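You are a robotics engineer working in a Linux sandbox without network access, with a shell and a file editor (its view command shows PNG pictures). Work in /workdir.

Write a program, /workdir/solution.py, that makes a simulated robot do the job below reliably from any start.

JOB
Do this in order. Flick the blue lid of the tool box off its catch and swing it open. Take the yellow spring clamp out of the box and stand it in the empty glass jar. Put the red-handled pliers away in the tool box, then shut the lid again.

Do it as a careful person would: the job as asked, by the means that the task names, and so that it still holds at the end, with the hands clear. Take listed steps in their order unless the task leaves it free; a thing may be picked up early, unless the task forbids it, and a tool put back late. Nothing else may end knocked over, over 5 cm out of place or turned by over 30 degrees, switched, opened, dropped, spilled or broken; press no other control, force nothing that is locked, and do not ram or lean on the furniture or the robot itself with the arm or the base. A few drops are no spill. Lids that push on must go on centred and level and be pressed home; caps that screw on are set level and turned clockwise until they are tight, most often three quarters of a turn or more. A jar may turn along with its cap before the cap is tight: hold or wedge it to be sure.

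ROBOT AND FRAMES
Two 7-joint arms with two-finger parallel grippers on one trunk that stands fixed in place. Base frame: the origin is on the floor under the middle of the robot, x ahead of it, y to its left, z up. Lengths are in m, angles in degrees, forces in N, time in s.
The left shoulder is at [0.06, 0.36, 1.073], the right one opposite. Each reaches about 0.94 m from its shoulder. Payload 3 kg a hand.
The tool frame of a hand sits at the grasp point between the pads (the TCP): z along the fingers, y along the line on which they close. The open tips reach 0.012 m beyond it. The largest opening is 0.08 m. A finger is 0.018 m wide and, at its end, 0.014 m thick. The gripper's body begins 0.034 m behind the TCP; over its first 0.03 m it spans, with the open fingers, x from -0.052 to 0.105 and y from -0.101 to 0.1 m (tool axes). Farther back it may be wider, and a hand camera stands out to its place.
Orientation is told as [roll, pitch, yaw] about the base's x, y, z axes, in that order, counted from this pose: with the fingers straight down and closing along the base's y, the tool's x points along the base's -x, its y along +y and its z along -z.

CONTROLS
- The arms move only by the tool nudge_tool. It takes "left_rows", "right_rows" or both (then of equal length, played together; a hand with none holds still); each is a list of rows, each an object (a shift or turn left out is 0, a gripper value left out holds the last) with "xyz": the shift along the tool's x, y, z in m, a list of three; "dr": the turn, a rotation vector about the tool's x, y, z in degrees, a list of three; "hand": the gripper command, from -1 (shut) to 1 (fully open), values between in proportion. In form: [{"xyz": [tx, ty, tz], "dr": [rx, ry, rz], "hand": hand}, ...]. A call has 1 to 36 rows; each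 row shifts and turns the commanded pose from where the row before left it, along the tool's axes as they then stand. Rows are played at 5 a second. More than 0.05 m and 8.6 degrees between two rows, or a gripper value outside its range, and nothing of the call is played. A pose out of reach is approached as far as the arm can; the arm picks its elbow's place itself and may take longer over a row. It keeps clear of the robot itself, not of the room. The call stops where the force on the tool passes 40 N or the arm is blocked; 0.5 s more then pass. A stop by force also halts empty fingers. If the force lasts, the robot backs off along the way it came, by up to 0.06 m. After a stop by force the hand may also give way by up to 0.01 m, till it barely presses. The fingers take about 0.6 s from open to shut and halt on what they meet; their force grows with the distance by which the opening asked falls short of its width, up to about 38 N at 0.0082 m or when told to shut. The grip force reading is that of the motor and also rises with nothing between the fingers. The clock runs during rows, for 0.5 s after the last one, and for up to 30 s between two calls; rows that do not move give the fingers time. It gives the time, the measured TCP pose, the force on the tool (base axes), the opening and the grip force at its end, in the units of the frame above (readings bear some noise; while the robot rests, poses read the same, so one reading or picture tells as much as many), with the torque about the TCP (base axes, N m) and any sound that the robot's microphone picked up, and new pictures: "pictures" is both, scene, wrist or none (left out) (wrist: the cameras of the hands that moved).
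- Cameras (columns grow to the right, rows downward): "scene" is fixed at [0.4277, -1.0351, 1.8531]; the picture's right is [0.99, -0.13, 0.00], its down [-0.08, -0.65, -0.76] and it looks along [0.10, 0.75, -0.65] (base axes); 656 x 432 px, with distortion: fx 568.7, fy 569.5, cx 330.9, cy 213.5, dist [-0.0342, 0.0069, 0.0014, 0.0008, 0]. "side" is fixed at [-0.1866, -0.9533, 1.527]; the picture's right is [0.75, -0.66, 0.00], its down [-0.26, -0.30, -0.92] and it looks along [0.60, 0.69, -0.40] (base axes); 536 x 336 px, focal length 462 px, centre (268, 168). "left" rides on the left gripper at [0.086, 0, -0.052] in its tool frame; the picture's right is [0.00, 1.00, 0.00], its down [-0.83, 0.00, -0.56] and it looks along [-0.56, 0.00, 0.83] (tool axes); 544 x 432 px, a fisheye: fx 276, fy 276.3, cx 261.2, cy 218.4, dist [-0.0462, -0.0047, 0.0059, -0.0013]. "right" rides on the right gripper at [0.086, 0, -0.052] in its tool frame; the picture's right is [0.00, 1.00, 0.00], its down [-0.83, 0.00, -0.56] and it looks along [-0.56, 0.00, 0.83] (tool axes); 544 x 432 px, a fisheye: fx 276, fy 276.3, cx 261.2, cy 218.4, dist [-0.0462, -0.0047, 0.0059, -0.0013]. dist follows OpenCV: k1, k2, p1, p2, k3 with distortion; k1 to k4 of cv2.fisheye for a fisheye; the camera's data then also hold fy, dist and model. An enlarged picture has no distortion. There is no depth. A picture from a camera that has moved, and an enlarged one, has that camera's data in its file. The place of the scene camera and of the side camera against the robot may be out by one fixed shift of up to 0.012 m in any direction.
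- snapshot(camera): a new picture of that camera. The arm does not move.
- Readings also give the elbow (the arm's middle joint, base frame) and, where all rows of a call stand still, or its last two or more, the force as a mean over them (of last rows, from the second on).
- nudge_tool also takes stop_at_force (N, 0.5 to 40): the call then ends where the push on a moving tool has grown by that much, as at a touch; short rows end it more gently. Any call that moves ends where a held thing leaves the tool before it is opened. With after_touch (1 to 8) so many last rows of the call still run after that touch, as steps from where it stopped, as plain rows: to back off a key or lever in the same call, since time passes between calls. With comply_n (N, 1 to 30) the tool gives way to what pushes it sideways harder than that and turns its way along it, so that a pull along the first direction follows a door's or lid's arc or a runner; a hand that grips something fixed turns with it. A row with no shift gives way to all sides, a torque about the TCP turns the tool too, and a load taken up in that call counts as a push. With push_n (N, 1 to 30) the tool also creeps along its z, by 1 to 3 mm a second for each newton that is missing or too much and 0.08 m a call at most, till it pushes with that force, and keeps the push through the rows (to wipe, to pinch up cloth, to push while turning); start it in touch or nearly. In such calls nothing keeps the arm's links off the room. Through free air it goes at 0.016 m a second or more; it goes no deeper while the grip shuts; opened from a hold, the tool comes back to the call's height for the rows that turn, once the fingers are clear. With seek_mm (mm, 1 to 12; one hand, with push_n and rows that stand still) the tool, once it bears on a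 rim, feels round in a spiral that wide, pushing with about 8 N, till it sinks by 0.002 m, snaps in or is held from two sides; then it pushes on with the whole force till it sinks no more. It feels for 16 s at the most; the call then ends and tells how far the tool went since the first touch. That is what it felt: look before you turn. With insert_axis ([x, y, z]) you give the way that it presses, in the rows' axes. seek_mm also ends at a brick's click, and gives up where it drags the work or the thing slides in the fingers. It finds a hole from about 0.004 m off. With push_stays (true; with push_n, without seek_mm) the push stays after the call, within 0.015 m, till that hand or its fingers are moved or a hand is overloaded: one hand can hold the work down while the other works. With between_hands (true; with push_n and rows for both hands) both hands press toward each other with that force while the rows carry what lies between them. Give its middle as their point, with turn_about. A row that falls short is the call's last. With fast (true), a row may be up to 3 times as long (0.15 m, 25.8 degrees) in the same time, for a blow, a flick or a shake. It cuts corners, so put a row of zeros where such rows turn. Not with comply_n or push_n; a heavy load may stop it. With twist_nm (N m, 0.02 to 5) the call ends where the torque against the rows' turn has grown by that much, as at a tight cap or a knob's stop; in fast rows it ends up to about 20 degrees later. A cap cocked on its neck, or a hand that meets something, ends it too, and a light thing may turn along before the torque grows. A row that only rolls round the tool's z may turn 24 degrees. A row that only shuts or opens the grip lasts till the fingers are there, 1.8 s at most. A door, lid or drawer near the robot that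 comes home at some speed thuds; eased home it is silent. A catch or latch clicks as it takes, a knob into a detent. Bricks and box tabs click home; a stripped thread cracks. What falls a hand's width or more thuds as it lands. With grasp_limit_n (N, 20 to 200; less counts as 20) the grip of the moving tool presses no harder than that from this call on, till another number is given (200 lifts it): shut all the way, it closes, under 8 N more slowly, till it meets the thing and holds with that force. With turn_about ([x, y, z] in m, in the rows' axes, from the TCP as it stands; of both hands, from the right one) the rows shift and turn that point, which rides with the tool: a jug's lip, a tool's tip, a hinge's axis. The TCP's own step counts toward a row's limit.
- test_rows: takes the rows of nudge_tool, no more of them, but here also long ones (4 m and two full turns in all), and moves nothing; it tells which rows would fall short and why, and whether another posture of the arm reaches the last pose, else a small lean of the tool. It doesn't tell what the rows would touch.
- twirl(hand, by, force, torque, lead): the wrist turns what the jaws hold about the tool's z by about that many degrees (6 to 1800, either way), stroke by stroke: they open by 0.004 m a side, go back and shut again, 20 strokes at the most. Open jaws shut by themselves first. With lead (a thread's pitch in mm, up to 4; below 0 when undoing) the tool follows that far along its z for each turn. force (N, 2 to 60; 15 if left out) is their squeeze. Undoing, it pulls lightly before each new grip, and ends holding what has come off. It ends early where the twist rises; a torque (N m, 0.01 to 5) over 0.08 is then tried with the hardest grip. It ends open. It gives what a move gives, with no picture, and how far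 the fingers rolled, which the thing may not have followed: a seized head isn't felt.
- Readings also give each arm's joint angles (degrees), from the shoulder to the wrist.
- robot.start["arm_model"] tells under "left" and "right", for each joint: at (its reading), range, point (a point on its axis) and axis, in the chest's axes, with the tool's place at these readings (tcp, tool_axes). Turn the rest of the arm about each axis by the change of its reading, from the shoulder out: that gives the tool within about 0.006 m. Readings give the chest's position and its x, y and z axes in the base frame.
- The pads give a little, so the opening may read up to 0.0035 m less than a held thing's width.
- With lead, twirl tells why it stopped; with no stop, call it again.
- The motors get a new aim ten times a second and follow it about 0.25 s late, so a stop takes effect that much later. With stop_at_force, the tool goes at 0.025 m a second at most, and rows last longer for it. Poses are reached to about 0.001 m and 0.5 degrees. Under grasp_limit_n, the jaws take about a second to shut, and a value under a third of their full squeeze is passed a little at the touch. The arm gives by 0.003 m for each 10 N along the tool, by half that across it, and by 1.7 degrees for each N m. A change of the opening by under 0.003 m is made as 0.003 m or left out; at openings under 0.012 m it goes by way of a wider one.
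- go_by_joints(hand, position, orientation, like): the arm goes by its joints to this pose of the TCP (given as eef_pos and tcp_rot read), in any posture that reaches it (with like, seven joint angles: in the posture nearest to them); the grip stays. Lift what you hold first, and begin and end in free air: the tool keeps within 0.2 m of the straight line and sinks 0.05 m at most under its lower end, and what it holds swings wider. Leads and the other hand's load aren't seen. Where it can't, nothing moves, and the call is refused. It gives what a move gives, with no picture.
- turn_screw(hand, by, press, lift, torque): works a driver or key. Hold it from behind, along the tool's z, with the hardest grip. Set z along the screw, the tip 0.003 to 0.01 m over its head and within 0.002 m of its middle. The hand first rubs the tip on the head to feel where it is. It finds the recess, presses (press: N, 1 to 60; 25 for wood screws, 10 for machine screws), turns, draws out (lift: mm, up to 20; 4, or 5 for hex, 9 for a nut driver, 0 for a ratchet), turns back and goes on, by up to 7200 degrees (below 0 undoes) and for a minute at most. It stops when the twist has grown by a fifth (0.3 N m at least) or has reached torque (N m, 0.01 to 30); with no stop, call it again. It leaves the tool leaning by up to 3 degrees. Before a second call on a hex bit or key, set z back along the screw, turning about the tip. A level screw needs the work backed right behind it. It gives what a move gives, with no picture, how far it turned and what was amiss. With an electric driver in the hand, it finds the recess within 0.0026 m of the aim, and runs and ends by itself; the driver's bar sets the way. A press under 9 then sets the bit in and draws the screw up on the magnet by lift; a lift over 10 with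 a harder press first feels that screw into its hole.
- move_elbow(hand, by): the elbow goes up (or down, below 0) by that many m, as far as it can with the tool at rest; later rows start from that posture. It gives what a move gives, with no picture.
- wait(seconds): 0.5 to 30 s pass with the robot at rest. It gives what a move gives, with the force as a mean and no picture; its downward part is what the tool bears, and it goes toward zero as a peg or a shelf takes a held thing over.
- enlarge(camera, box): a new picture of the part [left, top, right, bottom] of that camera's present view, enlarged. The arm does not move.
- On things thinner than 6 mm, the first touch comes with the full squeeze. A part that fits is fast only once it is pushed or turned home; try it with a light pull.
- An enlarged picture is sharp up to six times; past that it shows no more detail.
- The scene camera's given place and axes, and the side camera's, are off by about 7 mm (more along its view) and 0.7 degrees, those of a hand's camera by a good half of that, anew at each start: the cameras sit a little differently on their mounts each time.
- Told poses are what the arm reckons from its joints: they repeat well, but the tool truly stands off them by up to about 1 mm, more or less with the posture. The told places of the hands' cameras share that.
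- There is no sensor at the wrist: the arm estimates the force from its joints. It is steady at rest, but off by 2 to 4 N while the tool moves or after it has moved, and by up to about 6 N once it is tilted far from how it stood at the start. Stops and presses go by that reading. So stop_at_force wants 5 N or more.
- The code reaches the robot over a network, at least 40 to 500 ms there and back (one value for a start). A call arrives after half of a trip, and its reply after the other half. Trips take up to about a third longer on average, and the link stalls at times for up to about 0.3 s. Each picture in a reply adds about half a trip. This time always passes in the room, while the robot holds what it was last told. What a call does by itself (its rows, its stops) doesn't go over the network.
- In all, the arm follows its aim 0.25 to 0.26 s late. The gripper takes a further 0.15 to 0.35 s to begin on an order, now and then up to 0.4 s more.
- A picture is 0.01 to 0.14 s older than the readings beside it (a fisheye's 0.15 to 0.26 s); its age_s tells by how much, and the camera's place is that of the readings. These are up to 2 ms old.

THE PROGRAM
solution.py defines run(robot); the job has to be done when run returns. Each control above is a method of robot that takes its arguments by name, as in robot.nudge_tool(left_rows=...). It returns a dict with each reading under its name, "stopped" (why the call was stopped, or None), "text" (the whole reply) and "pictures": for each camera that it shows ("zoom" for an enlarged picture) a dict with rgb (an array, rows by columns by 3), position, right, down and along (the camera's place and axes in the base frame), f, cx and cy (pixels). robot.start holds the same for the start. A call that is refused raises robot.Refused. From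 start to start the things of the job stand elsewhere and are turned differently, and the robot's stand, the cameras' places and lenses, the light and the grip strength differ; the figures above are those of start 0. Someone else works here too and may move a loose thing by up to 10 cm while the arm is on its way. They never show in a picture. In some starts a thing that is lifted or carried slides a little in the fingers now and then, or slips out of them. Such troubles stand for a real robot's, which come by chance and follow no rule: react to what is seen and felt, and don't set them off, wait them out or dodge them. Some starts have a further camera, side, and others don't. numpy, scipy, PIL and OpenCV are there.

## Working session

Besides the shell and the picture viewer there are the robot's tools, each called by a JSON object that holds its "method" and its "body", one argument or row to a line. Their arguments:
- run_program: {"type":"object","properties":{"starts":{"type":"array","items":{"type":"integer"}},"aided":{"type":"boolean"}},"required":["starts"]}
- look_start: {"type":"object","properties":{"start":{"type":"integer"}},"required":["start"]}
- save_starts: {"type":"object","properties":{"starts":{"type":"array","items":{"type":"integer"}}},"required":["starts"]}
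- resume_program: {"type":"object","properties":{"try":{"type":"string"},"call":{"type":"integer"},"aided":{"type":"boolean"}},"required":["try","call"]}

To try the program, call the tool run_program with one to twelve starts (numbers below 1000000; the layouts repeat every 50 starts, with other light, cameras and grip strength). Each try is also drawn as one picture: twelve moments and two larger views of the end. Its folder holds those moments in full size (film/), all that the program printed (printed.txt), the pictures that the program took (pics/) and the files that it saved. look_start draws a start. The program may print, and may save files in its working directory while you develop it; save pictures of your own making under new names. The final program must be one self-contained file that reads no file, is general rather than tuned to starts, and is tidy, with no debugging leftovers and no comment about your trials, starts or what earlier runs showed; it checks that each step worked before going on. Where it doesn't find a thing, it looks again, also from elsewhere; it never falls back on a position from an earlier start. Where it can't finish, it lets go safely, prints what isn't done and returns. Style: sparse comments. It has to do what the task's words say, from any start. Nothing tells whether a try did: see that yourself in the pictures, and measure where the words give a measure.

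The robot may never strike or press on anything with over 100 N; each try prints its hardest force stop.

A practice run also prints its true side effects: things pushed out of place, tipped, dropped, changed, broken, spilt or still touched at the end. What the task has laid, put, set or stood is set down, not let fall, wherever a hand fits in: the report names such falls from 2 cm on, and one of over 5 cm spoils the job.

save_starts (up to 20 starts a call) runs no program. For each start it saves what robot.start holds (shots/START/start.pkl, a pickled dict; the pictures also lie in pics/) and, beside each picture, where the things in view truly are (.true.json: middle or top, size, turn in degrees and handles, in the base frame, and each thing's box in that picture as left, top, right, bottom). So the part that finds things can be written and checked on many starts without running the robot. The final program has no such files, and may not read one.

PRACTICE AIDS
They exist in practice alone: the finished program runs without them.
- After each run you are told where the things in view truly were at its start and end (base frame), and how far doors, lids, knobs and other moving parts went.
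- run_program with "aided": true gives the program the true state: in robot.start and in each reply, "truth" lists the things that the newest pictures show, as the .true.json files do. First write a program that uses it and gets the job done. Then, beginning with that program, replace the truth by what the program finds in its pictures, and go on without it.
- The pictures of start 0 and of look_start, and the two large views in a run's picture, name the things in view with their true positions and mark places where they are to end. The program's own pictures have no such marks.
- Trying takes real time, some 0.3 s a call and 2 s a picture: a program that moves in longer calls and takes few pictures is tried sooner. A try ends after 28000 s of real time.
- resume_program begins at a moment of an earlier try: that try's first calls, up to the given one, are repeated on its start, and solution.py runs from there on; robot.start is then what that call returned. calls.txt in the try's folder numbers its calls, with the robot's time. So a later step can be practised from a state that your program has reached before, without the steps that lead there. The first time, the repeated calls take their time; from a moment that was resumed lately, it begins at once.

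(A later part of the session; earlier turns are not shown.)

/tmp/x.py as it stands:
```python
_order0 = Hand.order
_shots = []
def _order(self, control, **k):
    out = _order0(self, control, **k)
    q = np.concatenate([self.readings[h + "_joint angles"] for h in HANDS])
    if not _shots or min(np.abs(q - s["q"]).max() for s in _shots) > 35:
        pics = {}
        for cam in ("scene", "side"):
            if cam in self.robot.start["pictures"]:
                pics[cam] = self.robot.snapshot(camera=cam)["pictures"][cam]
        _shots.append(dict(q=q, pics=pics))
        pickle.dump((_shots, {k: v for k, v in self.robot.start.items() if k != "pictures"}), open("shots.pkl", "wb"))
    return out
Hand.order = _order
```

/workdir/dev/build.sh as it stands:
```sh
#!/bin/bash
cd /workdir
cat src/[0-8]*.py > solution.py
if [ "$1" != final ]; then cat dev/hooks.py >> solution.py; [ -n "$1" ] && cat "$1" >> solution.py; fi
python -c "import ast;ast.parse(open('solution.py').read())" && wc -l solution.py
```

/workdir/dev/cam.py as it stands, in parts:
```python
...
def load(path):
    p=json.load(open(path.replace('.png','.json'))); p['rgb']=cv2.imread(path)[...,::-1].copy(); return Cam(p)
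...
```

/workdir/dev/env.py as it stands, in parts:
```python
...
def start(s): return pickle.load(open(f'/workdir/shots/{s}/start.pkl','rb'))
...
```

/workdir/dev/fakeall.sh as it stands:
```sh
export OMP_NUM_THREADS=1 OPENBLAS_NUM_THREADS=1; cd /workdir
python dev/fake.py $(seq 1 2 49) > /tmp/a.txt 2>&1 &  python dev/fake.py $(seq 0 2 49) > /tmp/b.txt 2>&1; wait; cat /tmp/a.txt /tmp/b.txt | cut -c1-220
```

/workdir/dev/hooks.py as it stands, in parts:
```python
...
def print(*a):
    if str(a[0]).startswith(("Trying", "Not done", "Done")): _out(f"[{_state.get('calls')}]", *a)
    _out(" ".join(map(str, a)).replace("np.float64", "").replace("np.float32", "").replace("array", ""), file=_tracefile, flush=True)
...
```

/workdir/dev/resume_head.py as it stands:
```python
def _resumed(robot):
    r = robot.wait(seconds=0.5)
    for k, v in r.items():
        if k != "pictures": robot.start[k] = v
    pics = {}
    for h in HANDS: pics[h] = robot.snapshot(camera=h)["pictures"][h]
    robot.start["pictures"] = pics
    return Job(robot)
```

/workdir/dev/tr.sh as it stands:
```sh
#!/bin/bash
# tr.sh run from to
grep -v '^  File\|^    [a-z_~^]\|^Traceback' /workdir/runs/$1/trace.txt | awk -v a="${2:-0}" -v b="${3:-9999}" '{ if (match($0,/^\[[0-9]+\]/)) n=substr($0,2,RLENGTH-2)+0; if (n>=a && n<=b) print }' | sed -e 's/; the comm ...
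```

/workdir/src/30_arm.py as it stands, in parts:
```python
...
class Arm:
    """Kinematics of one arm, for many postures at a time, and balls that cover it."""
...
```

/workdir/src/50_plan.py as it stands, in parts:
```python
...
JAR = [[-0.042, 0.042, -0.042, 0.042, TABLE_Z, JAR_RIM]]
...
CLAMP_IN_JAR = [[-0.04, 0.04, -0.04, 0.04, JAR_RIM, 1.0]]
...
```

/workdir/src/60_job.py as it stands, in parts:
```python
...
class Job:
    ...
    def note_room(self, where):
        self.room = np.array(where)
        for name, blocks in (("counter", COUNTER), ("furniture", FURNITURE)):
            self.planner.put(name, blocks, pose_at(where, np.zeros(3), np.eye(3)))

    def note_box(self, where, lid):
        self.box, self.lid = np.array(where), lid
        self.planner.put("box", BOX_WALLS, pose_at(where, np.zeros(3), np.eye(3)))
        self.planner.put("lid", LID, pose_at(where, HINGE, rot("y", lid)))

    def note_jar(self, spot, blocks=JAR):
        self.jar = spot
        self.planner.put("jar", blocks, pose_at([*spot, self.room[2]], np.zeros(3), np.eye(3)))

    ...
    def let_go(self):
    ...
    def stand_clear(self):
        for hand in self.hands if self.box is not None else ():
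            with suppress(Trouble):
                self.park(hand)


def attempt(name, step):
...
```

```bash
cd /workdir; cp /tmp/a.txt /tmp/a_old.txt; cp /tmp/b.txt /tmp/b_old.txt; timeout 570 bash dev/fakeall.sh
```

```text
1 ok calls 80 rows 596 surve:0 l l (0,47) open_:0 r (c lean 0 cost 0.0) move_:0 r l l (p lean 0 cost 0.0) stow_:0 l (0,47) l shut_:0 17 s
3 ok calls 85 rows 565 surve:0 l l (0,31) open_:0 r (c lean 0 cost 0.0) move_:0 r l l (p lean 0 cost 1.8) stow_:2 r (0,31) r shut_:6 16 s
5 ok calls 87 rows 554 surve:0 l l (0,47) open_:0 r (c lean 0 cost 0.0) move_:0 r l l (p lean 10 cost 1.7) stow_:2 r (0,47) r shut_:4 18 s
7 ok calls 81 rows 582 surve:0 l l (0,47) open_:0 r (c lean 0 cost 0.0) move_:0 r l l (p lean 0 cost 0.0) stow_:2 r (0,47) r shut_:0 17 s
9 ok calls 89 rows 550 surve:0 l l (0,47) open_:0 r (c lean 0 cost 0.0) move_:0 r l l (p lean 0 cost 0.0) stow_:4 r (0,47) r shut_:4 17 s
11 ok calls 86 rows 586 surve:0 l l (0,47) open_:0 r (c lean 0 cost 0.0) move_:0 r l l (p lean 0 cost 0.0) stow_:4 r (0,47) r shut_:4 18 s
13 ok calls 86 rows 577 surve:0 l l (0,47) open_:0 r (c lean 0 cost 0.0) move_:0 r l l (p lean 0 cost 0.8) stow_:4 r (0,47) r shut_:4 18 s
15 ok calls 82 rows 593 surve:0 l l (0,47) open_:0 r (c lean 0 cost 0.0) move_:0 r l l (p lean 0 cost 1.0) stow_:3 r (0,47) r shut_:0 19 s
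17 ok calls 83 rows 573 surve:0 l l (0,47) open_:0 r (c lean 0 cost 0.0) move_:0 r l l (p lean 0 cost 0.0) stow_:2 r (0,47) r shut_:3 17 s
19 ok calls 95 rows 648 surve:0 l l (0,31) open_:0 r (c lean 0 cost 0.0) move_:0 r l l (p lean 12 cost 1.8) PUSH(-0.045,0,90,0) l l (p lean 0 cost 0.0) stow_:4 r (0,31) r shut_:4 22 s
21 ok calls 89 rows 552 surve:0 l l (0,47) open_:0 r (c lean 0 cost 0.0) move_:0 r l l (p lean 0 cost 0.0) stow_:4 r (0,47) r shut_:4 19 s
23 ok calls 83 rows 598 surve:0 l l (0,47) open_:0 r (c lean 0 cost 0.0) move_:0 r l l (p lean 0 cost 0.8) stow_:4 r (0,47) r shut_:0 18 s
25 ok calls 82 rows 603 surve:0 l l (0,47) open_:0 r (c lean 0 cost 0.0) move_:0 r l l (p lean 15 cost 4.0) stow_:3 r (0,47) r shut_:0 19 s
27 ok calls 83 rows 577 surve:0 l l (0,47) open_:0 r (c lean 0 cost 0.0) move_:0 r l l (p lean 0 cost 1.0) stow_:2 r (0,47) r shut_:3 19 s
29 ok calls 82 rows 578 surve:0 l l (0,47) open_:0 r (c lean 0 cost 0.0) move_:0 r l l (p lean 0 cost 1.0) stow_:2 r (0,47) r shut_:2 17 s
31 ok calls 82 rows 579 surve:0 l l (0,47) open_:0 r (c lean 0 cost 0.0) move_:0 r l l (p lean 10 cost 2.7) stow_:2 r (0,47) r shut_:2 17 s
33 ok calls 85 rows 571 surve:0 l l (0,31) open_:0 r (c lean 0 cost 0.0) move_:0 r l l (p lean 10 cost 2.5) stow_:2 r (0,31) r shut_:6 16 s
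35 ok calls 81 rows 583 surve:0 l l (0,47) open_:0 r (c lean 0 cost 0.0) move_:0 r l l (p lean 0 cost 0.0) stow_:2 r (0,47) r shut_:0 16 s
37 ok calls 84 rows 584 surve:0 l l (0,31) open_:0 r (c lean 0 cost 0.0) move_:0 r l l (p lean 0 cost 0.0) stow_:2 r (0,31) r shut_:4 16 s
39 ok calls 80 rows 575 surve:0 l l (0,47) open_:0 r (c lean 0 cost 0.0) move_:0 r l l (p lean 0 cost 0.0) stow_:0 l (0,47) l shut_:0 17 s
41 ok calls 86 rows 558 surve:0 l l (0,31) open_:0 r (c lean 0 cost 0.0) move_:0 r l l (p lean 0 cost 0.0) stow_:2 r (0,31) r shut_:7 17 s
43 ok calls 113 rows 503 surve:0 l r (-15,47) open_:13 r (c lean 0 cost 0.0) move_:6 r l (p lean 28 cost 4.7) stow_:10 r (0,47) l shut_:9 18 s
45 ok calls 93 rows 646 surve:0 l l (0,47) open_:0 r (c lean 0 cost 0.0) move_:0 r l l (p lean 12 cost 1.8) PUSH(-0.045,0,-90,0) l l (p lean 0 cost 1.0) stow_:4 r (0,47) r shut_:2 22 s
47 ok calls 85 rows 577 surve:0 l l (0,47) open_:0 r (c lean 0 cost 0.0) move_:0 r l l (p lean 0 cost 0.0) stow_:4 r (0,47) r shut_:3 17 s
49 ok calls 89 rows 545 surve:0 l l (0,47) open_:0 r (c lean 0 cost 0.0) move_:0 r l l (p lean 0 cost 0.0) stow_:4 r (0,47) r shut_:4 17 s
0 ok calls 81 rows 587 surve:0 l l (0,47) open_:0 r (c lean 0 cost 0.0) move_:0 r l l (p lean 0 cost 0.0) stow_:2 r (0,47) r shut_:0 17 s
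2 ok calls 92 rows 654 surve:0 l l (0,47) open_:0 r (c lean 0 cost 0.0) move_:0 r l l (p lean 12 cost 1.5) PUSH(-0.045,0,-90,0) l l (p lean 0 cost 1.0) stow_:4 r (0,47) r shut_:0 22 s
4 ok calls 81 rows 590 surve:0 l l (0,47) open_:0 r (c lean 0 cost 0.0) move_:0 r l l (p lean 0 cost 1.0) stow_:2 r (0,47) r shut_:0 15 s
6 ok calls 82 rows 583 surve:0 l l (0,47) open_:0 r (c lean 0 cost 0.0) move_:0 r l l (p lean 36 cost 6.0) stow_:3 r (0,47) r shut_:0 18 s
8 ok calls 89 rows 555 surve:0 l l (0,47) open_:0 r (c lean 0 cost 0.0) move_:0 r l l (p lean 10 cost 1.7) stow_:4 r (0,47) r shut_:4 19 s
10 ok calls 81 rows 586 surve:0 l l (0,47) open_:0 r (c lean 0 cost 0.0) move_:0 r l l (p lean 15 cost 2.5) stow_:2 r (0,47) r shut_:0 17 s
12 ok calls 92 rows 662 surve:0 l l (0,47) open_:0 r (c lean 0 cost 0.0) move_:0 r l l (p lean 12 cost 1.3) PUSH(-0.045,0,-90,0) l l (p lean 0 cost 1.0) stow_:4 r (0,47) r shut_:0 24 s
14 ok calls 83 rows 558 surve:0 l l (0,47) open_:0 r (c lean 0 cost 0.0) move_:0 r l l (p lean 0 cost 0.0) stow_:0 l (0,47) l shut_:0 18 s
16 ok calls 87 rows 564 surve:0 l l (0,47) open_:0 r (c lean 0 cost 0.0) move_:0 r l l (p lean 0 cost 0.0) stow_:2 r (0,47) r shut_:4 18 s
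18 ok calls 83 rows 586 surve:0 l l (0,47) open_:0 r (c lean 0 cost 0.0) move_:0 r l l NOROUTE (p lean 20 cost 5.2) stow_:4 r (0,47) r shut_:0 21 s
20 ok calls 85 rows 581 surve:0 l l (0,47) open_:0 r (c lean 0 cost 0.0) move_:0 r l l (p lean 0 cost 0.0) stow_:4 r (0,47) r shut_:3 18 s
22 ok calls 88 rows 566 surve:0 l l (0,47) open_:0 r (c lean 0 cost 0.8) move_:0 r l l (p lean 0 cost 0.0) stow_:4 r (0,16) r shut_:3 20 s
24 ok calls 82 rows 590 surve:0 l l (0,47) open_:0 r (c lean 0 cost 0.0) move_:0 r l l (p lean 10 cost 1.7) stow_:3 r (0,47) r shut_:0 19 s
26 ok calls 83 rows 582 surve:0 l l (0,47) open_:0 r (c lean 0 cost 0.0) move_:0 r l l (p lean 20 cost 5.2) stow_:2 r (0,47) r shut_:3 18 s
28 ok calls 83 rows 590 surve:0 l l (0,31) open_:0 r (c lean 0 cost 0.0) move_:0 r l l (p lean 28 cost 5.5) stow_:2 r (0,31) r shut_:3 14 s
30 ok calls 81 rows 578 surve:0 l l (0,47) open_:0 r (c lean 0 cost 0.0) move_:0 r l l (p lean 0 cost 0.0) stow_:2 r (0,47) r shut_:0 18 s
32 ok calls 81 rows 578 surve:0 l l (0,47) open_:0 r (c lean 0 cost 0.0) move_:0 r l l (p lean 0 cost 0.0) stow_:2 l (0,47) l shut_:0 16 s
34 ok calls 89 rows 548 surve:0 l l (0,47) open_:0 r (c lean 0 cost 0.0) move_:0 r l l (p lean 0 cost 0.0) stow_:4 r (0,47) r shut_:4 17 s
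36 ok calls 82 rows 569 surve:0 l l (0,47) open_:0 r (c lean 0 cost 0.0) move_:0 r l l (p lean 0 cost 1.0) stow_:2 r (0,47) r shut_:2 16 s
38 ok calls 81 rows 589 surve:0 l l (0,31) open_:0 r (c lean 0 cost 0.0) move_:0 r l l (p lean 0 cost 0.0) stow_:2 r (0,31) r shut_:0 16 s
40 ok calls 83 rows 573 surve:0 l l (0,47) open_:0 r (c lean 0 cost 0.0) move_:0 r l l (p lean 20 cost 3.3) stow_:2 r (0,47) r shut_:3 17 s
42 ok calls 82 rows 576 surve:0 l l (0,47) open_:0 r (c lean 0 cost 0.0) move_:0 r l l (p lean 5 cost 0.8) stow_:2 r (0,47) r shut_:2 17 s
44 ok calls 80 rows 590 surve:0 l l (0,47) open_:0 r (c lean 0 cost 0.0) move_:0 r l l (p lean 0 cost 0.0) stow_:0 l (0,47) l shut_:0 17 s
46 ok calls 81 rows 583 surve:0 l l (0,47) open_:0 r (c lean 0 cost 0.0) move_:0 r l l (p lean 0 cost 0.0) stow_:2 r (0,47) r shut_:0 16 s
48 ok calls 83 rows 576 surve:0 l l (0,47) open_:0 r (c lean 0 cost 0.0) move_:0 r l l (p lean 0 cost 1.8) stow_:2 r (0,47) r shut_:3 16 s
```

```bash
cd /workdir; grep -h "^43 \|^18 \|^28 \|^22 " /tmp/a_old.txt /tmp/b_old.txt | cut -c1-200; echo; cat /tmp/a_old.txt /tmp/b_old.txt | grep -c "r shut_"; export OMP_NUM_THREADS=1 OPENBLAS_NUM_THREADS=1; (timeout 540 python dev/fuzz.py pl 0 40 > /tmp/f1.txt 2>&1 &  timeout 540 python dev/fuzz.py pl 40 80 > /tmp/f2.txt 2>&1; wait); cat /tmp/f1.txt /tmp/f2.txt | wc -l;  cat /tmp/f1.txt /tmp/f2.txt | grep -v " ok " | cut -c1-260; cat /tmp/f1.txt /tmp/f2.txt | grep -c PUSH;  cat /tmp/f1.txt /tmp/f2.txt | grep  "SHORT\|NOROUTE" | cut -c1-200
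```

```text
43 ok calls 103 rows 487 surve:0 l r (-15,47) open_:13 r (c lean 0 cost 0.0) move_:0 r r (p lean 36 cost 6.0) stow_:14 r (0,47) r shut_:5 14 s
18 ok calls 87 rows 564 surve:0 l l (0,47) open_:0 r (c lean 0 cost 0.0) move_:0 r l l (p lean 36 cost 6.8) stow_:9 r (0,47) r shut_:0 17 s
22 ok calls 87 rows 569 surve:0 l l (0,47) open_:0 r (c lean 0 cost 0.8) move_:0 r l l (p lean 0 cost 0.0) stow_:4 l (0,47) l shut_:5 16 s
28 ok calls 84 rows 594 surve:0 l l (0,31) open_:0 r (c lean 0 cost 0.0) move_:0 r l l (p lean 28 cost 5.5) stow_:6 r (0,31) r shut_:0 14 s

42
80
21
```

```bash
cd /workdir; cp dev/resume_head.py /tmp/x.py; cat >> /tmp/x.py <<'E'

WRONG = False
if WRONG:
    _cover = Arm.cover
    Arm.cover = lambda self, mirrored: _cover(self, False)
def _run(robot):
    st = pickle.loads(MODEL)
    for k in ("arm_model", "chest axes", "chest position"): robot.start.setdefault(k, st[k])
    job = _resumed(robot)
    job.note_room([0.729, 0.0, 0.0]); job.home = np.array([0.729, 0.0, 0.0]); job.note_box([0.719, -0.001, 0.0], 104.0)
    job.note_jar(np.array([0.642, -0.433]), JAR + CLAMP_IN_JAR); job.hands[1].parked = True
    ok = attempt("stow", job.stow_pliers) and attempt("shut", job.shut_lid)
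    job.let_go(); job.stand_clear(); print("Done." if ok else "Not done")
E
python - <<'E'
import pickle
st=pickle.load(open('/workdir/shots/1028/start.pkl','rb'))
open('/tmp/x.py','a').write("MODEL = %r\n" % pickle.dumps({k:st[k] for k in ("arm_model", "chest axes", "chest position")}))
E
dev/build.sh /tmp/x.py
```

```text
1746 solution.py
```

{"method": "resume_program", "body": {
  "try": "055_start5028",
  "call": 87,
  "aided": true
}}

```text
start 5028: the program ran to its end; ended at 282 s after 61 calls; force stops 0; side effects: none; picture: runs/061_start5028/film.png
truly, at the start (base frame, m): tool box lid middle [0.729, 0.0, 0.987], turned to -0.0 degrees (shut 0.0, open 105.0); preserving jar middle [0.642, -0.432, 0.876], turned -63.0 degrees; pliers middle [0.643, 0.529, 0.828], turned -61.0 degrees; cheese safe right door middle [0.489, 0.57, 1.3], turned to 0.0 degrees (shut 0.0, open 95.0)
truly, at the end (base frame, m): tool box lid middle [0.727, 0.001, 0.987], turned to -0.0 degrees (shut 0.0, open 105.0); spring clamp middle [0.653, -0.45, 0.904], turned -49.0 degrees; preserving jar middle [0.642, -0.433, 0.876], turned -63.0 degrees; pliers middle [0.735, -0.008, 0.832], turned 43.0 degrees; tool box top [0.728, 0.001, 0.824], turned -90.0 degrees; cheese safe right door middle [0.489, 0.57, 1.3], turned to 0.0 degrees (shut 0.0, open 95.0); cheese safe left door middle [0.191, 0.57, 1.3], turned to 0.0 degrees (shut 0.0, open 95.0)
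truly, parts that move: tool box lid turns from 0 (shut) to 105 (open) degrees: -0 at the start, -0 to 103.9 on the way, -0 at the end; cheese safe right door turns from 0 (shut) to 95 (open) degrees: 0 at the start, 0 to 0 on the way, 0 at the end; jam table cover drawer slides from 0 (shut) to 352 (open) mm: 0 at the start, 0 to 0 on the way, 0 at the end; jam table lid drawer slides from 0 (shut) to 352 (open) mm: 0 at the start, 0 to 0 on the way, 0 at the end; balance weights pan turns from -9 (shut) to 9 (open) degrees: -0 at the start, -0 to -0 on the way, -0 at the end; balance beam turns from -7 (shut) to 7 (open) degrees: 0 at the start, 0 to 0 on the way, 0 at the end; balance goods pan turns from -9 (shut) to 9 (open) degrees: -0 at the start, -0 to -0 on the way, -0 at the end; jam table spoon drawer slides from 0 (shut) to 352 (open) mm: 0 at the start, 0 to 0 on the way, 0 at the end
[61] Done.
```

```bash
cd /workdir; sed -i 's/^WRONG = False/WRONG = True/' /tmp/x.py; dev/build.sh /tmp/x.py; W=200 dev/tr.sh 061_start5028 0 32 | grep -v "^ travel"
```

```text
1746 solution.py
[1] wait right t=156.2 [0.3392, -0.3995, 1.3294] [-0.1, -0.1, 45.1] F [-1.1, -0.2, -0.2] op 0.0796 0.0 q [-31, -45, 12, 118, 9, 106, -65]
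[2] look right lid: [0.892, -0.001, 1.038] now=103.7; clamp: [0.653, -0.45, 0.904] yaw=-49.0 tilt=91 foot=[0.827, 0.982]; jar: [0.642, -0.433, 0.876] yaw=-63.0 tilt=0 foot=[0.82, 0.932]; pliers: [0.66
[3] look left 
== stow_pliers
== locate
[4] nudge right t=159.5 [0.3402, -0.4001, 1.3293] [-0.1, -0.1, 45.1] F [-1.0, 0.1, -0.5] op 0.0796 0.1 q [-31, -45, 12, 118, 9, 106, -65]
[5] nudge left t=162.5 [0.6083, 0.3808, 1.1194] [-0.3, 0.0, -0.1] F [-0.4, -0.5, -1.8] op 0.08 0.0 q [-104, -54, 75, 109, 52, 90, -38]
[6] look left 
 > find_lying 1 ['pliers'] (([ 0.6651, 0.5689, 286.125 ]), (0.8733742))
== hover
[7] nudge left t=166.9 [0.6915, 0.4761, 0.9361] [0.1, 44.1, -73.8] F [-0.2, -0.6, 0.4] op 0.08 0.2 q [-124, -71, 104, 97, 26, 66, -94]
[8] look left 
 > find_lying 2 ['pliers'] (([ 0.6669, 0.5719, 286.875 ]), (0.9701742))
[9] nudge left t=168.6 [0.6664, 0.5716, 0.8856] [0.2, 44.1, -73.1] F [-0.7, -1.9, 0.4] op 0.08 0.1 q [-131, -74, 107, 102, 30, 54, -99]
[10] look left 
 > find_lying 3 ['pliers'] (([ 0.668 , 0.5713, 286.125 ]), (0.9885413))
[11] nudge left t=169.8 [0.6676, 0.5715, 0.8625] [0.2, 44.1, -73.6] F [-0.6, -0.2, 1.2] op 0.08 0.1 q [-132, -75, 109, 102, 31, 52, -98]
[12] nudge left t=172.3 [0.6682, 0.5713, 0.8354] [0.2, 44.0, -73.6] F [-1.6, -0.5, 3.3] op 0.08 0.1 q [-133, -77, 112, 101, 32, 51, -96]
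[13] nudge left t=174.2 [0.6677, 0.5714, 0.8355] [0.3, 43.8, -73.5] F [-0.2, -0.5, 1.4] op 0.0484 23.9 q [-133, -77, 112, 101, 32, 50, -97]
[14] nudge left t=177.2 [0.6943, 0.4786, 0.9368] [0.2, 43.8, -73.6] F [-0.3, -1.3, -3.0] op 0.0484 24.2 q [-125, -71, 104, 96, 26, 66, -94]
[15] look left pliers: [0.686, 0.481, 0.929] yaw=-73.0 tilt=1 foot=[0.92, 0.938]
 > find_held 4 ['pliers'] (([-0.0072, 0. , 0.0072]), ([ 137.5 , 2.0625, -180. ]), (0.9807095164828831))
 > fit_held 4 ['pliers'] (([-0.006 , -0.001 , 0.0053]), ([136.7232, 0.6221, 179.4417]), (0.8918918918918919))
 bite 14.8
== aim_at_box
[16] go_by left t=179.5 [0.7185, 0.3696, 0.9782] [12.3, 33.0, -49.8] F [-1.0, 0.6, -2.2] op 0.0484 24.1 q [-123, -66, 104, 85, 29, 79, -69]
[17] go_by left t=180.9 [0.7161, 0.26, 1.0357] [14.8, 23.9, -32.4] F [-1.1, -0.5, -1.4] op 0.0484 23.5 q [-121, -63, 102, 72, 34, 95, -46]
[18] go_by left t=182.3 [0.7294, 0.1317, 1.0415] [11.8, 7.3, -16.5] F [-0.2, -1.4, -4.4] op 0.0484 24.2 q [-119, -62, 104, 65, 46, 94, -19]
[19] go_by left t=183.8 [0.7145, -0.0011, 1.0598] [0.1, 0.2, -0.3] F [-0.9, -1.0, -2.8] op 0.0483 23.8 q [-117, -63, 104, 57, 60, 94, 8]
[20] look left pliers: [0.716, -0.009, 1.051] yaw=0.0 tilt=43 foot=[0.987, 1.116]; box: [0.719, -0.001, 0.881] yaw=-90.0 tilt=0 foot=[0.82, 0.943]
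 > fit_box 5 [] (([ 0.7181, -0.003 , -0.1728]), (104.95767615750951), (0.8142857142857143))
== lay_on_counter
[21] nudge left t=188.2 [0.6776, 0.349, 0.9763] [0.9, 43.3, 59.8] F [0.1, -1.3, -3.2] op 0.0483 23.6 q [-146, -58, 112, 80, 71, 118, 26]
== lay_down
[22] nudge left t=195.5 [0.6766, 0.3509, 0.8359] [0.7, 43.3, 59.7] F [0.1, 0.3, -1.5] op 0.0483 23.6 q [-148, -68, 118, 82, 76, 109, 20] stopped in row 32 (left hand): the force on the tool changed by
[23] nudge left t=198.1 [0.6767, 0.3509, 0.8361] [0.7, 43.1, 59.7] F [0.5, 0.2, -0.1] op 0.0643 0.2 q [-148, -68, 118, 82, 76, 108, 20]
[24] nudge left t=200.7 [0.6773, 0.3502, 0.9757] [0.7, 43.1, 59.8] F [0.0, -1.2, -2.8] op 0.0643 0.1 q [-146, -58, 111, 80, 71, 118, 26]
== locate
[25] nudge left t=204.8 [0.6091, 0.3797, 1.1195] [-0.1, -0.1, 0.0] F [0.0, -1.1, -2.1] op 0.0643 0.0 q [-102, -49, 77, 110, 48, 86, -35]
[26] look left pliers: [0.681, 0.343, 0.828] yaw=59.0 tilt=1 foot=[0.818, 0.837]
 > find_lying 6 ['pliers'] (([ 0.6725, 0.3487, 58.625 ]), (0.97829837))
== hover
[27] nudge left t=208.6 [0.6722, 0.3488, 0.9724] [0.1, 0.1, 58.9] F [-0.8, -0.7, -0.4] op 0.0643 0.1 q [-113, -64, 92, 106, 66, 81, 22]
[28] nudge left t=210.0 [0.6722, 0.3486, 0.9724] [0.0, 0.1, 58.7] F [-0.9, -0.5, -0.5] op 0.08 0.1 q [-113, -64, 92, 106, 66, 81, 22]
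[29] look left 
 > find_lying 7 ['pliers'] (([ 0.6749, 0.3484, 59.375 ]), (0.9940846))
[30] nudge left t=211.7 [0.6748, 0.3487, 0.882] [0.0, 0.2, 59.7] F [-0.4, -0.1, -2.2] op 0.08 0.0 q [-115, -69, 101, 107, 73, 74, 21]
[31] look left 
 > find_lying 8 ['pliers'] (([ 0.6755, 0.3492, 59.375 ]), (0.98913896))
[32] nudge left t=212.9 [0.6755, 0.3494, 0.8601] [0.0, 0.2, 59.7] F [-2.1, -2.0, 0.1] op 0.08 0.0 q [-116, -71, 103, 107, 74, 73, 21]
```

{"method": "resume_program", "body": {
  "try": "055_start5028",
  "call": 87,
  "aided": true
}}

```text
start 5028: the program ran to its end; ended at 364 s after 102 calls; force stops 0; side effects: none; picture: runs/062_start5028/film.png
truly, at the start (base frame, m): tool box lid middle [0.729, 0.0, 0.987], turned to -0.0 degrees (shut 0.0, open 105.0); preserving jar middle [0.642, -0.432, 0.876], turned -63.0 degrees; pliers middle [0.643, 0.529, 0.828], turned -61.0 degrees; cheese safe right door middle [0.489, 0.57, 1.3], turned to 0.0 degrees (shut 0.0, open 95.0)
truly, at the end (base frame, m): tool box lid middle [0.73, 0.0, 0.987], turned to -0.0 degrees (shut 0.0, open 105.0); spring clamp middle [0.653, -0.45, 0.904], turned -49.0 degrees; preserving jar middle [0.642, -0.433, 0.876], turned -63.0 degrees; pliers middle [0.746, 0.001, 0.832], turned 139.0 degrees; tool box top [0.731, 0.0, 0.824], turned -90.0 degrees; cheese safe right door middle [0.489, 0.57, 1.3], turned to 0.0 degrees (shut 0.0, open 95.0); cheese safe left door middle [0.191, 0.57, 1.3], turned to 0.0 degrees (shut 0.0, open 95.0)
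truly, parts that move: tool box lid turns from 0 (shut) to 105 (open) degrees: -0 at the start, -0 to 105 on the way, -0 at the end; cheese safe right door turns from 0 (shut) to 95 (open) degrees: 0 at the start, 0 to 0 on the way, 0 at the end; jam table cover drawer slides from 0 (shut) to 352 (open) mm: 0 at the start, 0 to 0 on the way, 0 at the end; jam table lid drawer slides from 0 (shut) to 352 (open) mm: 0 at the start, 0 to 0 on the way, 0 at the end; balance weights pan turns from -9 (shut) to 9 (open) degrees: -0 at the start, -0 to -0 on the way, -0 at the end; balance beam turns from -7 (shut) to 7 (open) degrees: 0 at the start, 0 to 0 on the way, 0 at the end; balance goods pan turns from -9 (shut) to 9 (open) degrees: -0 at the start, -0 to -0 on the way, -0 at the end; jam table spoon drawer slides from 0 (shut) to 352 (open) mm: 0 at the start, 0 to 0 on the way, 0 at the end
[7] Trying to stow: the left arm stopped in row 14 (left hand): the arm was blocked (forearm on something outside); the commanded pose is now the measured one.
[17] Trying to stow: the left arm stopped (left hand): the arm was blocked; the commanded pose is now the measured one.
[29] Trying to stow: the pliers slipped out of the fingers.
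[41] Trying to stow: the left arm stopped (left hand): the arm was blocked; the commanded pose is now the measured one.
[102] Done.
```

```bash
cd /workdir; rm -rf /tmp/src_v10; cp -r src /tmp/src_v10; dev/build.sh
```

```text
1724 solution.py
```

{"method": "run_program", "body": {
  "starts": [6043,6018,6026,6028,6006,6022,6041,6045],
  "aided": true
}}

```text
start 6043: the program ran to its end; ended at 277 s after 120 calls; force stops 0; side effects: none; picture: runs/063_start6043/film.png
truly, at the start (base frame, m): tool box lid middle [0.515, -0.445, 0.987], turned to -0.0 degrees (shut 0.0, open 105.0); preserving jar middle [0.125, -0.807, 0.876], turned -148.0 degrees; pliers middle [0.87, -0.046, 0.828], turned -176.0 degrees; cheese safe left door middle [0.538, 0.339, 1.3], turned to 0.0 degrees (shut 0.0, open 95.0)
truly, at the end (base frame, m): tool box lid middle [0.517, -0.446, 0.987], turned to -0.0 degrees (shut 0.0, open 105.0); spring clamp middle [0.12, -0.829, 0.904], turned -99.0 degrees; preserving jar middle [0.126, -0.809, 0.876], turned -150.0 degrees; pliers middle [0.51, -0.452, 0.832], turned -3.0 degrees; cheese safe left door middle [0.538, 0.339, 1.3], turned to 0.0 degrees (shut 0.0, open 95.0); cheese safe right door middle [0.749, 0.128, 1.3], turned to 0.0 degrees (shut 0.0, open 95.0)
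truly, parts that move: tool box lid turns from 0 (shut) to 105 (open) degrees: -0 at the start, -0 to 105 on the way, -0 at the end; cheese safe left door turns from 0 (shut) to 95 (open) degrees: 0 at the start, 0 to 0 on the way, 0 at the end; cheese safe right door turns from 0 (shut) to 95 (open) degrees: 0 at the start, 0 to 0 on the way, 0 at the end; left hot plate heat dial turns from 210 (shut) to 0 (open) degrees: 210 at the start, 210 to 210 on the way, 210 at the end; right hot plate heat dial turns from 210 (shut) to 0 (open) degrees: 210 at the start, 210 to 210 on the way, 210 at the end; raisins tin lid turns from 0 (shut) to 105 (open) degrees: -0 at the start, -0 to -0 on the way, -0 at the end; vanilla tin lid turns from 0 (shut) to 105 (open) degrees: -0 at the start, -0 to -0 on the way, -0 at the end; poppy tin lid turns from 0 (shut) to 105 (open) degrees: -0 at the start, -0 to -0 on the way, -0 at the end
[10] Trying to open the lid: it found no way there; nothing moved.
[119] Done.

start 6018: the program ran to its end; ended at 259 s after 139 calls; force stops 0; side effects: none; picture: runs/063_start6018/film.png
truly, at the start (base frame, m): tool box lid middle [0.629, 0.0, 0.987], turned to -0.0 degrees (shut 0.0, open 105.0); preserving jar middle [0.614, -0.291, 0.876], turned 82.0 degrees; pliers middle [0.584, 0.522, 0.828], turned -146.0 degrees; cheese safe right door middle [0.389, 0.57, 1.3], turned to 0.0 degrees (shut 0.0, open 95.0); salt tin middle [1.04, 0.362, 1.357], turned -94.0 degrees; cinnamon tin middle [1.04, 0.238, 1.357], turned -93.0 degrees
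truly, at the end (base frame, m): tool box lid middle [0.63, 0.001, 0.987], turned to -0.0 degrees (shut 0.0, open 105.0); spring clamp middle [0.614, -0.315, 0.905], turned -124.0 degrees; preserving jar middle [0.61, -0.294, 0.876], turned 83.0 degrees; pliers middle [0.621, 0.005, 0.832], turned 138.0 degrees; cheese safe right door middle [0.389, 0.57, 1.3], turned to 0.0 degrees (shut 0.0, open 95.0); cheese safe left door middle [0.091, 0.57, 1.3], turned to 0.0 degrees (shut 0.0, open 95.0)
truly, parts that move: tool box lid turns from 0 (shut) to 105 (open) degrees: -0 at the start, -0 to 105 on the way, -0 at the end; cheese safe right door turns from 0 (shut) to 95 (open) degrees: 0 at the start, 0 to 0 on the way, 0 at the end; cheese safe left door turns from 0 (shut) to 95 (open) degrees: 0 at the start, 0 to 0 on the way, 0 at the end; jam table spoon drawer slides from 0 (shut) to 352 (open) mm: 0 at the start, 0 to 0 on the way, 0 at the end; left hot plate heat dial turns from 210 (shut) to 0 (open) degrees: 210 at the start, 210 to 210 on the way, 210 at the end; jam table lid drawer slides from 0 (shut) to 352 (open) mm: 0 at the start, 0 to 0 on the way, 0 at the end; raisins tin lid turns from 0 (shut) to 105 (open) degrees: -0 at the start, -0 to -0 on the way, -0 at the end; vanilla tin lid turns from 0 (shut) to 105 (open) degrees: -0 at the start, -0 to -0 on the way, -0 at the end
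[77] Trying to put the pliers in the box: the pliers slid toward the fingertips.
[94] Trying to put the pliers in the box: the pliers slid toward the fingertips.
[139] Done.

start 6026: the program ran to its end; ended at 320 s after 167 calls; force stops 0; side effects: none; picture: runs/063_start6026/film.png
truly, at the start (base frame, m): tool box lid middle [0.629, 0.05, 0.987], turned to -0.0 degrees (shut 0.0, open 105.0); preserving jar middle [0.531, -0.332, 0.876], turned -17.0 degrees; pliers middle [0.581, 0.59, 0.828], turned 146.0 degrees; cheese safe right door middle [0.389, 0.62, 1.3], turned to 0.0 degrees (shut 0.0, open 95.0)
truly, at the end (base frame, m): tool box lid middle [0.63, 0.048, 0.987], turned to -0.0 degrees (shut 0.0, open 105.0); spring clamp middle [0.544, -0.348, 0.905], turned -76.0 degrees; preserving jar middle [0.527, -0.337, 0.876], turned -17.0 degrees; pliers middle [0.618, 0.062, 0.832], turned -138.0 degrees; tool box top [0.631, 0.048, 0.824], turned -90.0 degrees; cheese safe right door middle [0.389, 0.62, 1.3], turned to 0.0 degrees (shut 0.0, open 95.0)
truly, parts that move: tool box lid turns from 0 (shut) to 105 (open) degrees: -0 at the start, -0 to 105 on the way, -0 at the end; cheese safe right door turns from 0 (shut) to 95 (open) degrees: 0 at the start, 0 to 0 on the way, 0 at the end; cheese safe left door turns from 0 (shut) to 95 (open) degrees: 0 at the start, 0 to 0 on the way, 0 at the end; left hot plate heat dial turns from 210 (shut) to 0 (open) degrees: 210 at the start, 210 to 210 on the way, 210 at the end; raisins tin lid turns from 0 (shut) to 105 (open) degrees: -0 at the start, -0 to -0 on the way, -0 at the end; vanilla tin lid turns from 0 (shut) to 105 (open) degrees: -0 at the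 start, -0 to -0 on the way, -0 at the end; poppy tin lid turns from 0 (shut) to 105 (open) degrees: -0 at the start, -0 to -0 on the way, -0 at the end; slow cooker heat dial turns from 210 (shut) to 0 (open) degrees: 210 at the start, 210 to 210 on the way, 210 at the end
[77] Trying to put the pliers in the box: the pliers slid toward the fingertips.
[98] Trying to put the pliers in the box: the pliers slid toward the fingertips.
[118] Trying to put the pliers in the box: the pliers slid toward the fingertips.
[167] Done.

start 6028: the program ran to its end; ended at 230 s after 125 calls; force stops 0; side effects: none; picture: runs/063_start6028/film.png
truly, at the start (base frame, m): tool box lid middle [0.729, 0.0, 0.987], turned to -0.0 degrees (shut 0.0, open 105.0); preserving jar middle [0.642, -0.432, 0.876], turned -63.0 degrees; pliers middle [0.643, 0.529, 0.828], turned -61.0 degrees; cheese safe right door middle [0.489, 0.57, 1.3], turned to 0.0 degrees (shut 0.0, open 95.0); cheese safe left door middle [0.191, 0.57, 1.3], turned to 0.0 degrees (shut 0.0, open 95.0)
truly, at the end (base frame, m): tool box lid middle [0.731, 0.0, 0.987], turned to -0.0 degrees (shut 0.0, open 105.0); spring clamp middle [0.655, -0.451, 0.904], turned -38.0 degrees; preserving jar middle [0.643, -0.434, 0.876], turned -64.0 degrees; pliers middle [0.739, -0.01, 0.832], turned 42.0 degrees; tool box top [0.732, 0.0, 0.824], turned -90.0 degrees; cheese safe right door middle [0.489, 0.57, 1.3], turned to 0.0 degrees (shut 0.0, open 95.0); cheese safe left door middle [0.191, 0.57, 1.3], turned to 0.0 degrees (shut 0.0, open 95.0)
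truly, parts that move: tool box lid turns from 0 (shut) to 105 (open) degrees: -0 at the start, -0 to 105 on the way, -0 at the end; cheese safe right door turns from 0 (shut) to 95 (open) degrees: 0 at the start, 0 to 0 on the way, 0 at the end; cheese safe left door turns from 0 (shut) to 95 (open) degrees: 0 at the start, 0 to 0 on the way, 0 at the end; jam table spoon drawer slides from 0 (shut) to 352 (open) mm: 0 at the start, 0 to 0 on the way, 0 at the end; left hot plate heat dial turns from 210 (shut) to 0 (open) degrees: 210 at the start, 210 to 210 on the way, 210 at the end; jam table lid drawer slides from 0 (shut) to 352 (open) mm: 0 at the start, 0 to 0 on the way, 0 at the end; raisins tin lid turns from 0 (shut) to 105 (open) degrees: -0 at the start, -0 to -0 on the way, -0 at the end; vanilla tin lid turns from 0 (shut) to 105 (open) degrees: -0 at the start, -0 to -0 on the way, -0 at the end
[82] Trying to put the pliers in the box: the fingers closed badly on the pliers.
[125] Done.

start 6006: the program ran to its end; ended at 203 s after 108 calls; force stops 0; side effects: none; picture: runs/063_start6006/film.png
truly, at the start (base frame, m): tool box lid middle [0.629, 0.0, 0.987], turned to -0.0 degrees (shut 0.0, open 105.0); preserving jar middle [0.589, -0.378, 0.876], turned -124.0 degrees; pliers middle [0.612, 0.408, 0.828], turned -72.0 degrees; cheese safe right door middle [0.389, 0.57, 1.3], turned to 0.0 degrees (shut 0.0, open 95.0)
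truly, at the end (base frame, m): tool box lid middle [0.63, 0.0, 0.987], turned to -0.0 degrees (shut 0.0, open 105.0); spring clamp middle [0.603, -0.391, 0.905], turned -22.0 degrees; preserving jar middle [0.587, -0.378, 0.876], turned -126.0 degrees; pliers middle [0.626, -0.013, 0.832], turned 43.0 degrees; tool box top [0.631, 0.0, 0.824], turned -89.0 degrees; cheese safe right door middle [0.389, 0.57, 1.3], turned to 0.0 degrees (shut 0.0, open 95.0); cheese safe left door middle [0.091, 0.57, 1.3], turned to 0.0 degrees (shut 0.0, open 95.0)
truly, parts that move: tool box lid turns from 0 (shut) to 105 (open) degrees: -0 at the start, -0 to 105 on the way, -0 at the end; cheese safe right door turns from 0 (shut) to 95 (open) degrees: 0 at the start, 0 to 0 on the way, 0 at the end; cheese safe left door turns from 0 (shut) to 95 (open) degrees: 0 at the start, 0 to 0 on the way, 0 at the end; jam table spoon drawer slides from 0 (shut) to 352 (open) mm: 0 at the start, 0 to 0 on the way, 0 at the end; left hot plate heat dial turns from 210 (shut) to 0 (open) degrees: 210 at the start, 210 to 210 on the way, 210 at the end; jam table lid drawer slides from 0 (shut) to 352 (open) mm: 0 at the start, 0 to 0 on the way, 0 at the end; raisins tin lid turns from 0 (shut) to 105 (open) degrees: -0 at the start, -0 to -0 on the way, -0 at the end; vanilla tin lid turns from 0 (shut) to 105 (open) degrees: -0 at the start, -0 to -0 on the way, -0 at the end
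[68] Trying to put the pliers in the box: the fingers closed badly on the pliers.
[108] Done.

start 6022: the program ran to its end; ended at 197 s after 105 calls; force stops 0; side effects: none; picture: runs/063_start6022/film.png
truly, at the start (base frame, m): tool box lid middle [0.729, 0.05, 0.987], turned to -0.0 degrees (shut 0.0, open 105.0); preserving jar middle [0.61, -0.425, 0.876], turned -122.0 degrees; pliers middle [0.642, 0.454, 0.828], turned -81.0 degrees; cheese safe right door middle [0.489, 0.62, 1.3], turned to 0.0 degrees (shut 0.0, open 95.0)
truly, at the end (base frame, m): tool box lid middle [0.732, 0.05, 0.987], turned to -0.0 degrees (shut 0.0, open 105.0); spring clamp middle [0.621, -0.444, 0.904], turned -57.0 degrees; preserving jar middle [0.611, -0.425, 0.876], turned -121.0 degrees; pliers middle [0.727, 0.044, 0.832], turned -42.0 degrees; cheese safe left door middle [0.191, 0.62, 1.3], turned to 0.0 degrees (shut 0.0, open 95.0); cheese safe right door middle [0.489, 0.62, 1.3], turned to 0.0 degrees (shut 0.0, open 95.0)
truly, parts that move: tool box lid turns from 0 (shut) to 105 (open) degrees: -0 at the start, -0 to 105 on the way, -0 at the end; cheese safe right door turns from 0 (shut) to 95 (open) degrees: 0 at the start, 0 to 0 on the way, 0 at the end; cheese safe left door turns from 0 (shut) to 95 (open) degrees: 0 at the start, 0 to 0 on the way, 0 at the end; slow cooker heat dial turns from 210 (shut) to 0 (open) degrees: 210 at the start, 210 to 210 on the way, 210 at the end; jam table spoon drawer slides from 0 (shut) to 352 (open) mm: 0 at the start, 0 to 0 on the way, 0 at the end; left hot plate heat dial turns from 210 (shut) to 0 (open) degrees: 210 at the start, 210 to 210 on the way, 210 at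 the end; jam table lid drawer slides from 0 (shut) to 352 (open) mm: 0 at the start, 0 to 0 on the way, 0 at the end; raisins tin lid turns from 0 (shut) to 105 (open) degrees: -0 at the start, -0 to -0 on the way, -0 at the end
[105] Done.

start 6041: the program ran to its end; ended at 218 s after 102 calls; force stops 0; side effects: none; picture: runs/063_start6041/film.png
truly, at the start (base frame, m): tool box lid middle [0.729, 0.0, 0.987], turned to -0.0 degrees (shut 0.0, open 105.0); preserving jar middle [0.668, -0.339, 0.876], turned -8.0 degrees; pliers middle [0.703, 0.369, 0.828], turned -24.0 degrees; cheese safe right door middle [0.489, 0.57, 1.3], turned to 0.0 degrees (shut 0.0, open 95.0)
truly, at the end (base frame, m): tool box lid middle [0.73, -0.001, 0.987], turned to -0.0 degrees (shut 0.0, open 105.0); spring clamp middle [0.681, -0.357, 0.905], turned -61.0 degrees; preserving jar middle [0.668, -0.339, 0.876], turned -8.0 degrees; pliers middle [0.726, -0.006, 0.832], turned -42.0 degrees; cheese safe right door middle [0.489, 0.57, 1.3], turned to 0.0 degrees (shut 0.0, open 95.0); cheese safe left door middle [0.191, 0.57, 1.3], turned to 0.0 degrees (shut 0.0, open 95.0)
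truly, parts that move: tool box lid turns from 0 (shut) to 105 (open) degrees: -0 at the start, -0 to 105 on the way, -0 at the end; cheese safe right door turns from 0 (shut) to 95 (open) degrees: 0 at the start, 0 to 0 on the way, 0 at the end; cheese safe left door turns from 0 (shut) to 95 (open) degrees: 0 at the start, 0 to 0 on the way, 0 at the end; jam table spoon drawer slides from 0 (shut) to 352 (open) mm: 0 at the start, 0 to 0 on the way, 0 at the end; left hot plate heat dial turns from 210 (shut) to 0 (open) degrees: 210 at the start, 210 to 210 on the way, 210 at the end; jam table lid drawer slides from 0 (shut) to 352 (open) mm: 0 at the start, 0 to 0 on the way, 0 at the end; raisins tin lid turns from 0 (shut) to 105 (open) degrees: -0 at the start, -0 to -0 on the way, -0 at the end; vanilla tin lid turns from 0 (shut) to 105 (open) degrees: -0 at the start, -0 to -0 on the way, -0 at the end
[102] Done.

start 6045: the program ran to its end; ended at 247 s after 116 calls; force stops 0; side effects: none; picture: runs/063_start6045/film.png
truly, at the start (base frame, m): tool box lid middle [0.679, 0.0, 0.987], turned to -0.0 degrees (shut 0.0, open 105.0); preserving jar middle [0.631, -0.491, 0.876], turned -104.0 degrees; pliers middle [0.614, 0.253, 0.828], turned -171.0 degrees
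truly, at the end (base frame, m): tool box lid middle [0.681, 0.001, 0.987], turned to -0.0 degrees (shut 0.0, open 105.0); spring clamp middle [0.642, -0.509, 0.905], turned -41.0 degrees; preserving jar middle [0.631, -0.491, 0.876], turned -104.0 degrees; pliers middle [0.688, 0.015, 0.832], turned -138.0 degrees; tool box top [0.682, 0.001, 0.824], turned -91.0 degrees; cheese safe right door middle [0.439, 0.57, 1.3], turned to 0.0 degrees (shut 0.0, open 95.0); cheese safe left door middle [0.141, 0.57, 1.3], turned to 0.0 degrees (shut 0.0, open 95.0); wheel of hard cheese middle [0.26, 0.69, 1.096], turned -180.0 degrees
truly, parts that move: tool box lid turns from 0 (shut) to 105 (open) degrees: -0 at the start, -0 to 105 on the way, -0 at the end; jam table spoon drawer slides from 0 (shut) to 352 (open) mm: 0 at the start, 0 to 0 on the way, 0 at the end; left hot plate heat dial turns from 210 (shut) to 0 (open) degrees: 210 at the start, 210 to 210 on the way, 210 at the end; jam table lid drawer slides from 0 (shut) to 352 (open) mm: 0 at the start, 0 to 0 on the way, 0 at the end; raisins tin lid turns from 0 (shut) to 105 (open) degrees: -0 at the start, -0 to -0 on the way, -0 at the end; vanilla tin lid turns from 0 (shut) to 105 (open) degrees: -0 at the start, -0 to -0 on the way, -0 at the end; poppy tin lid turns from 0 (shut) to 105 (open) degrees: -0 at the start, -0 to -0 on the way, -0 at the end; cheese safe right door turns from 0 (shut) to 95 (open) degrees: 0 at the start, 0 to 0 on the way, 0 at the end
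[116] Done.
```

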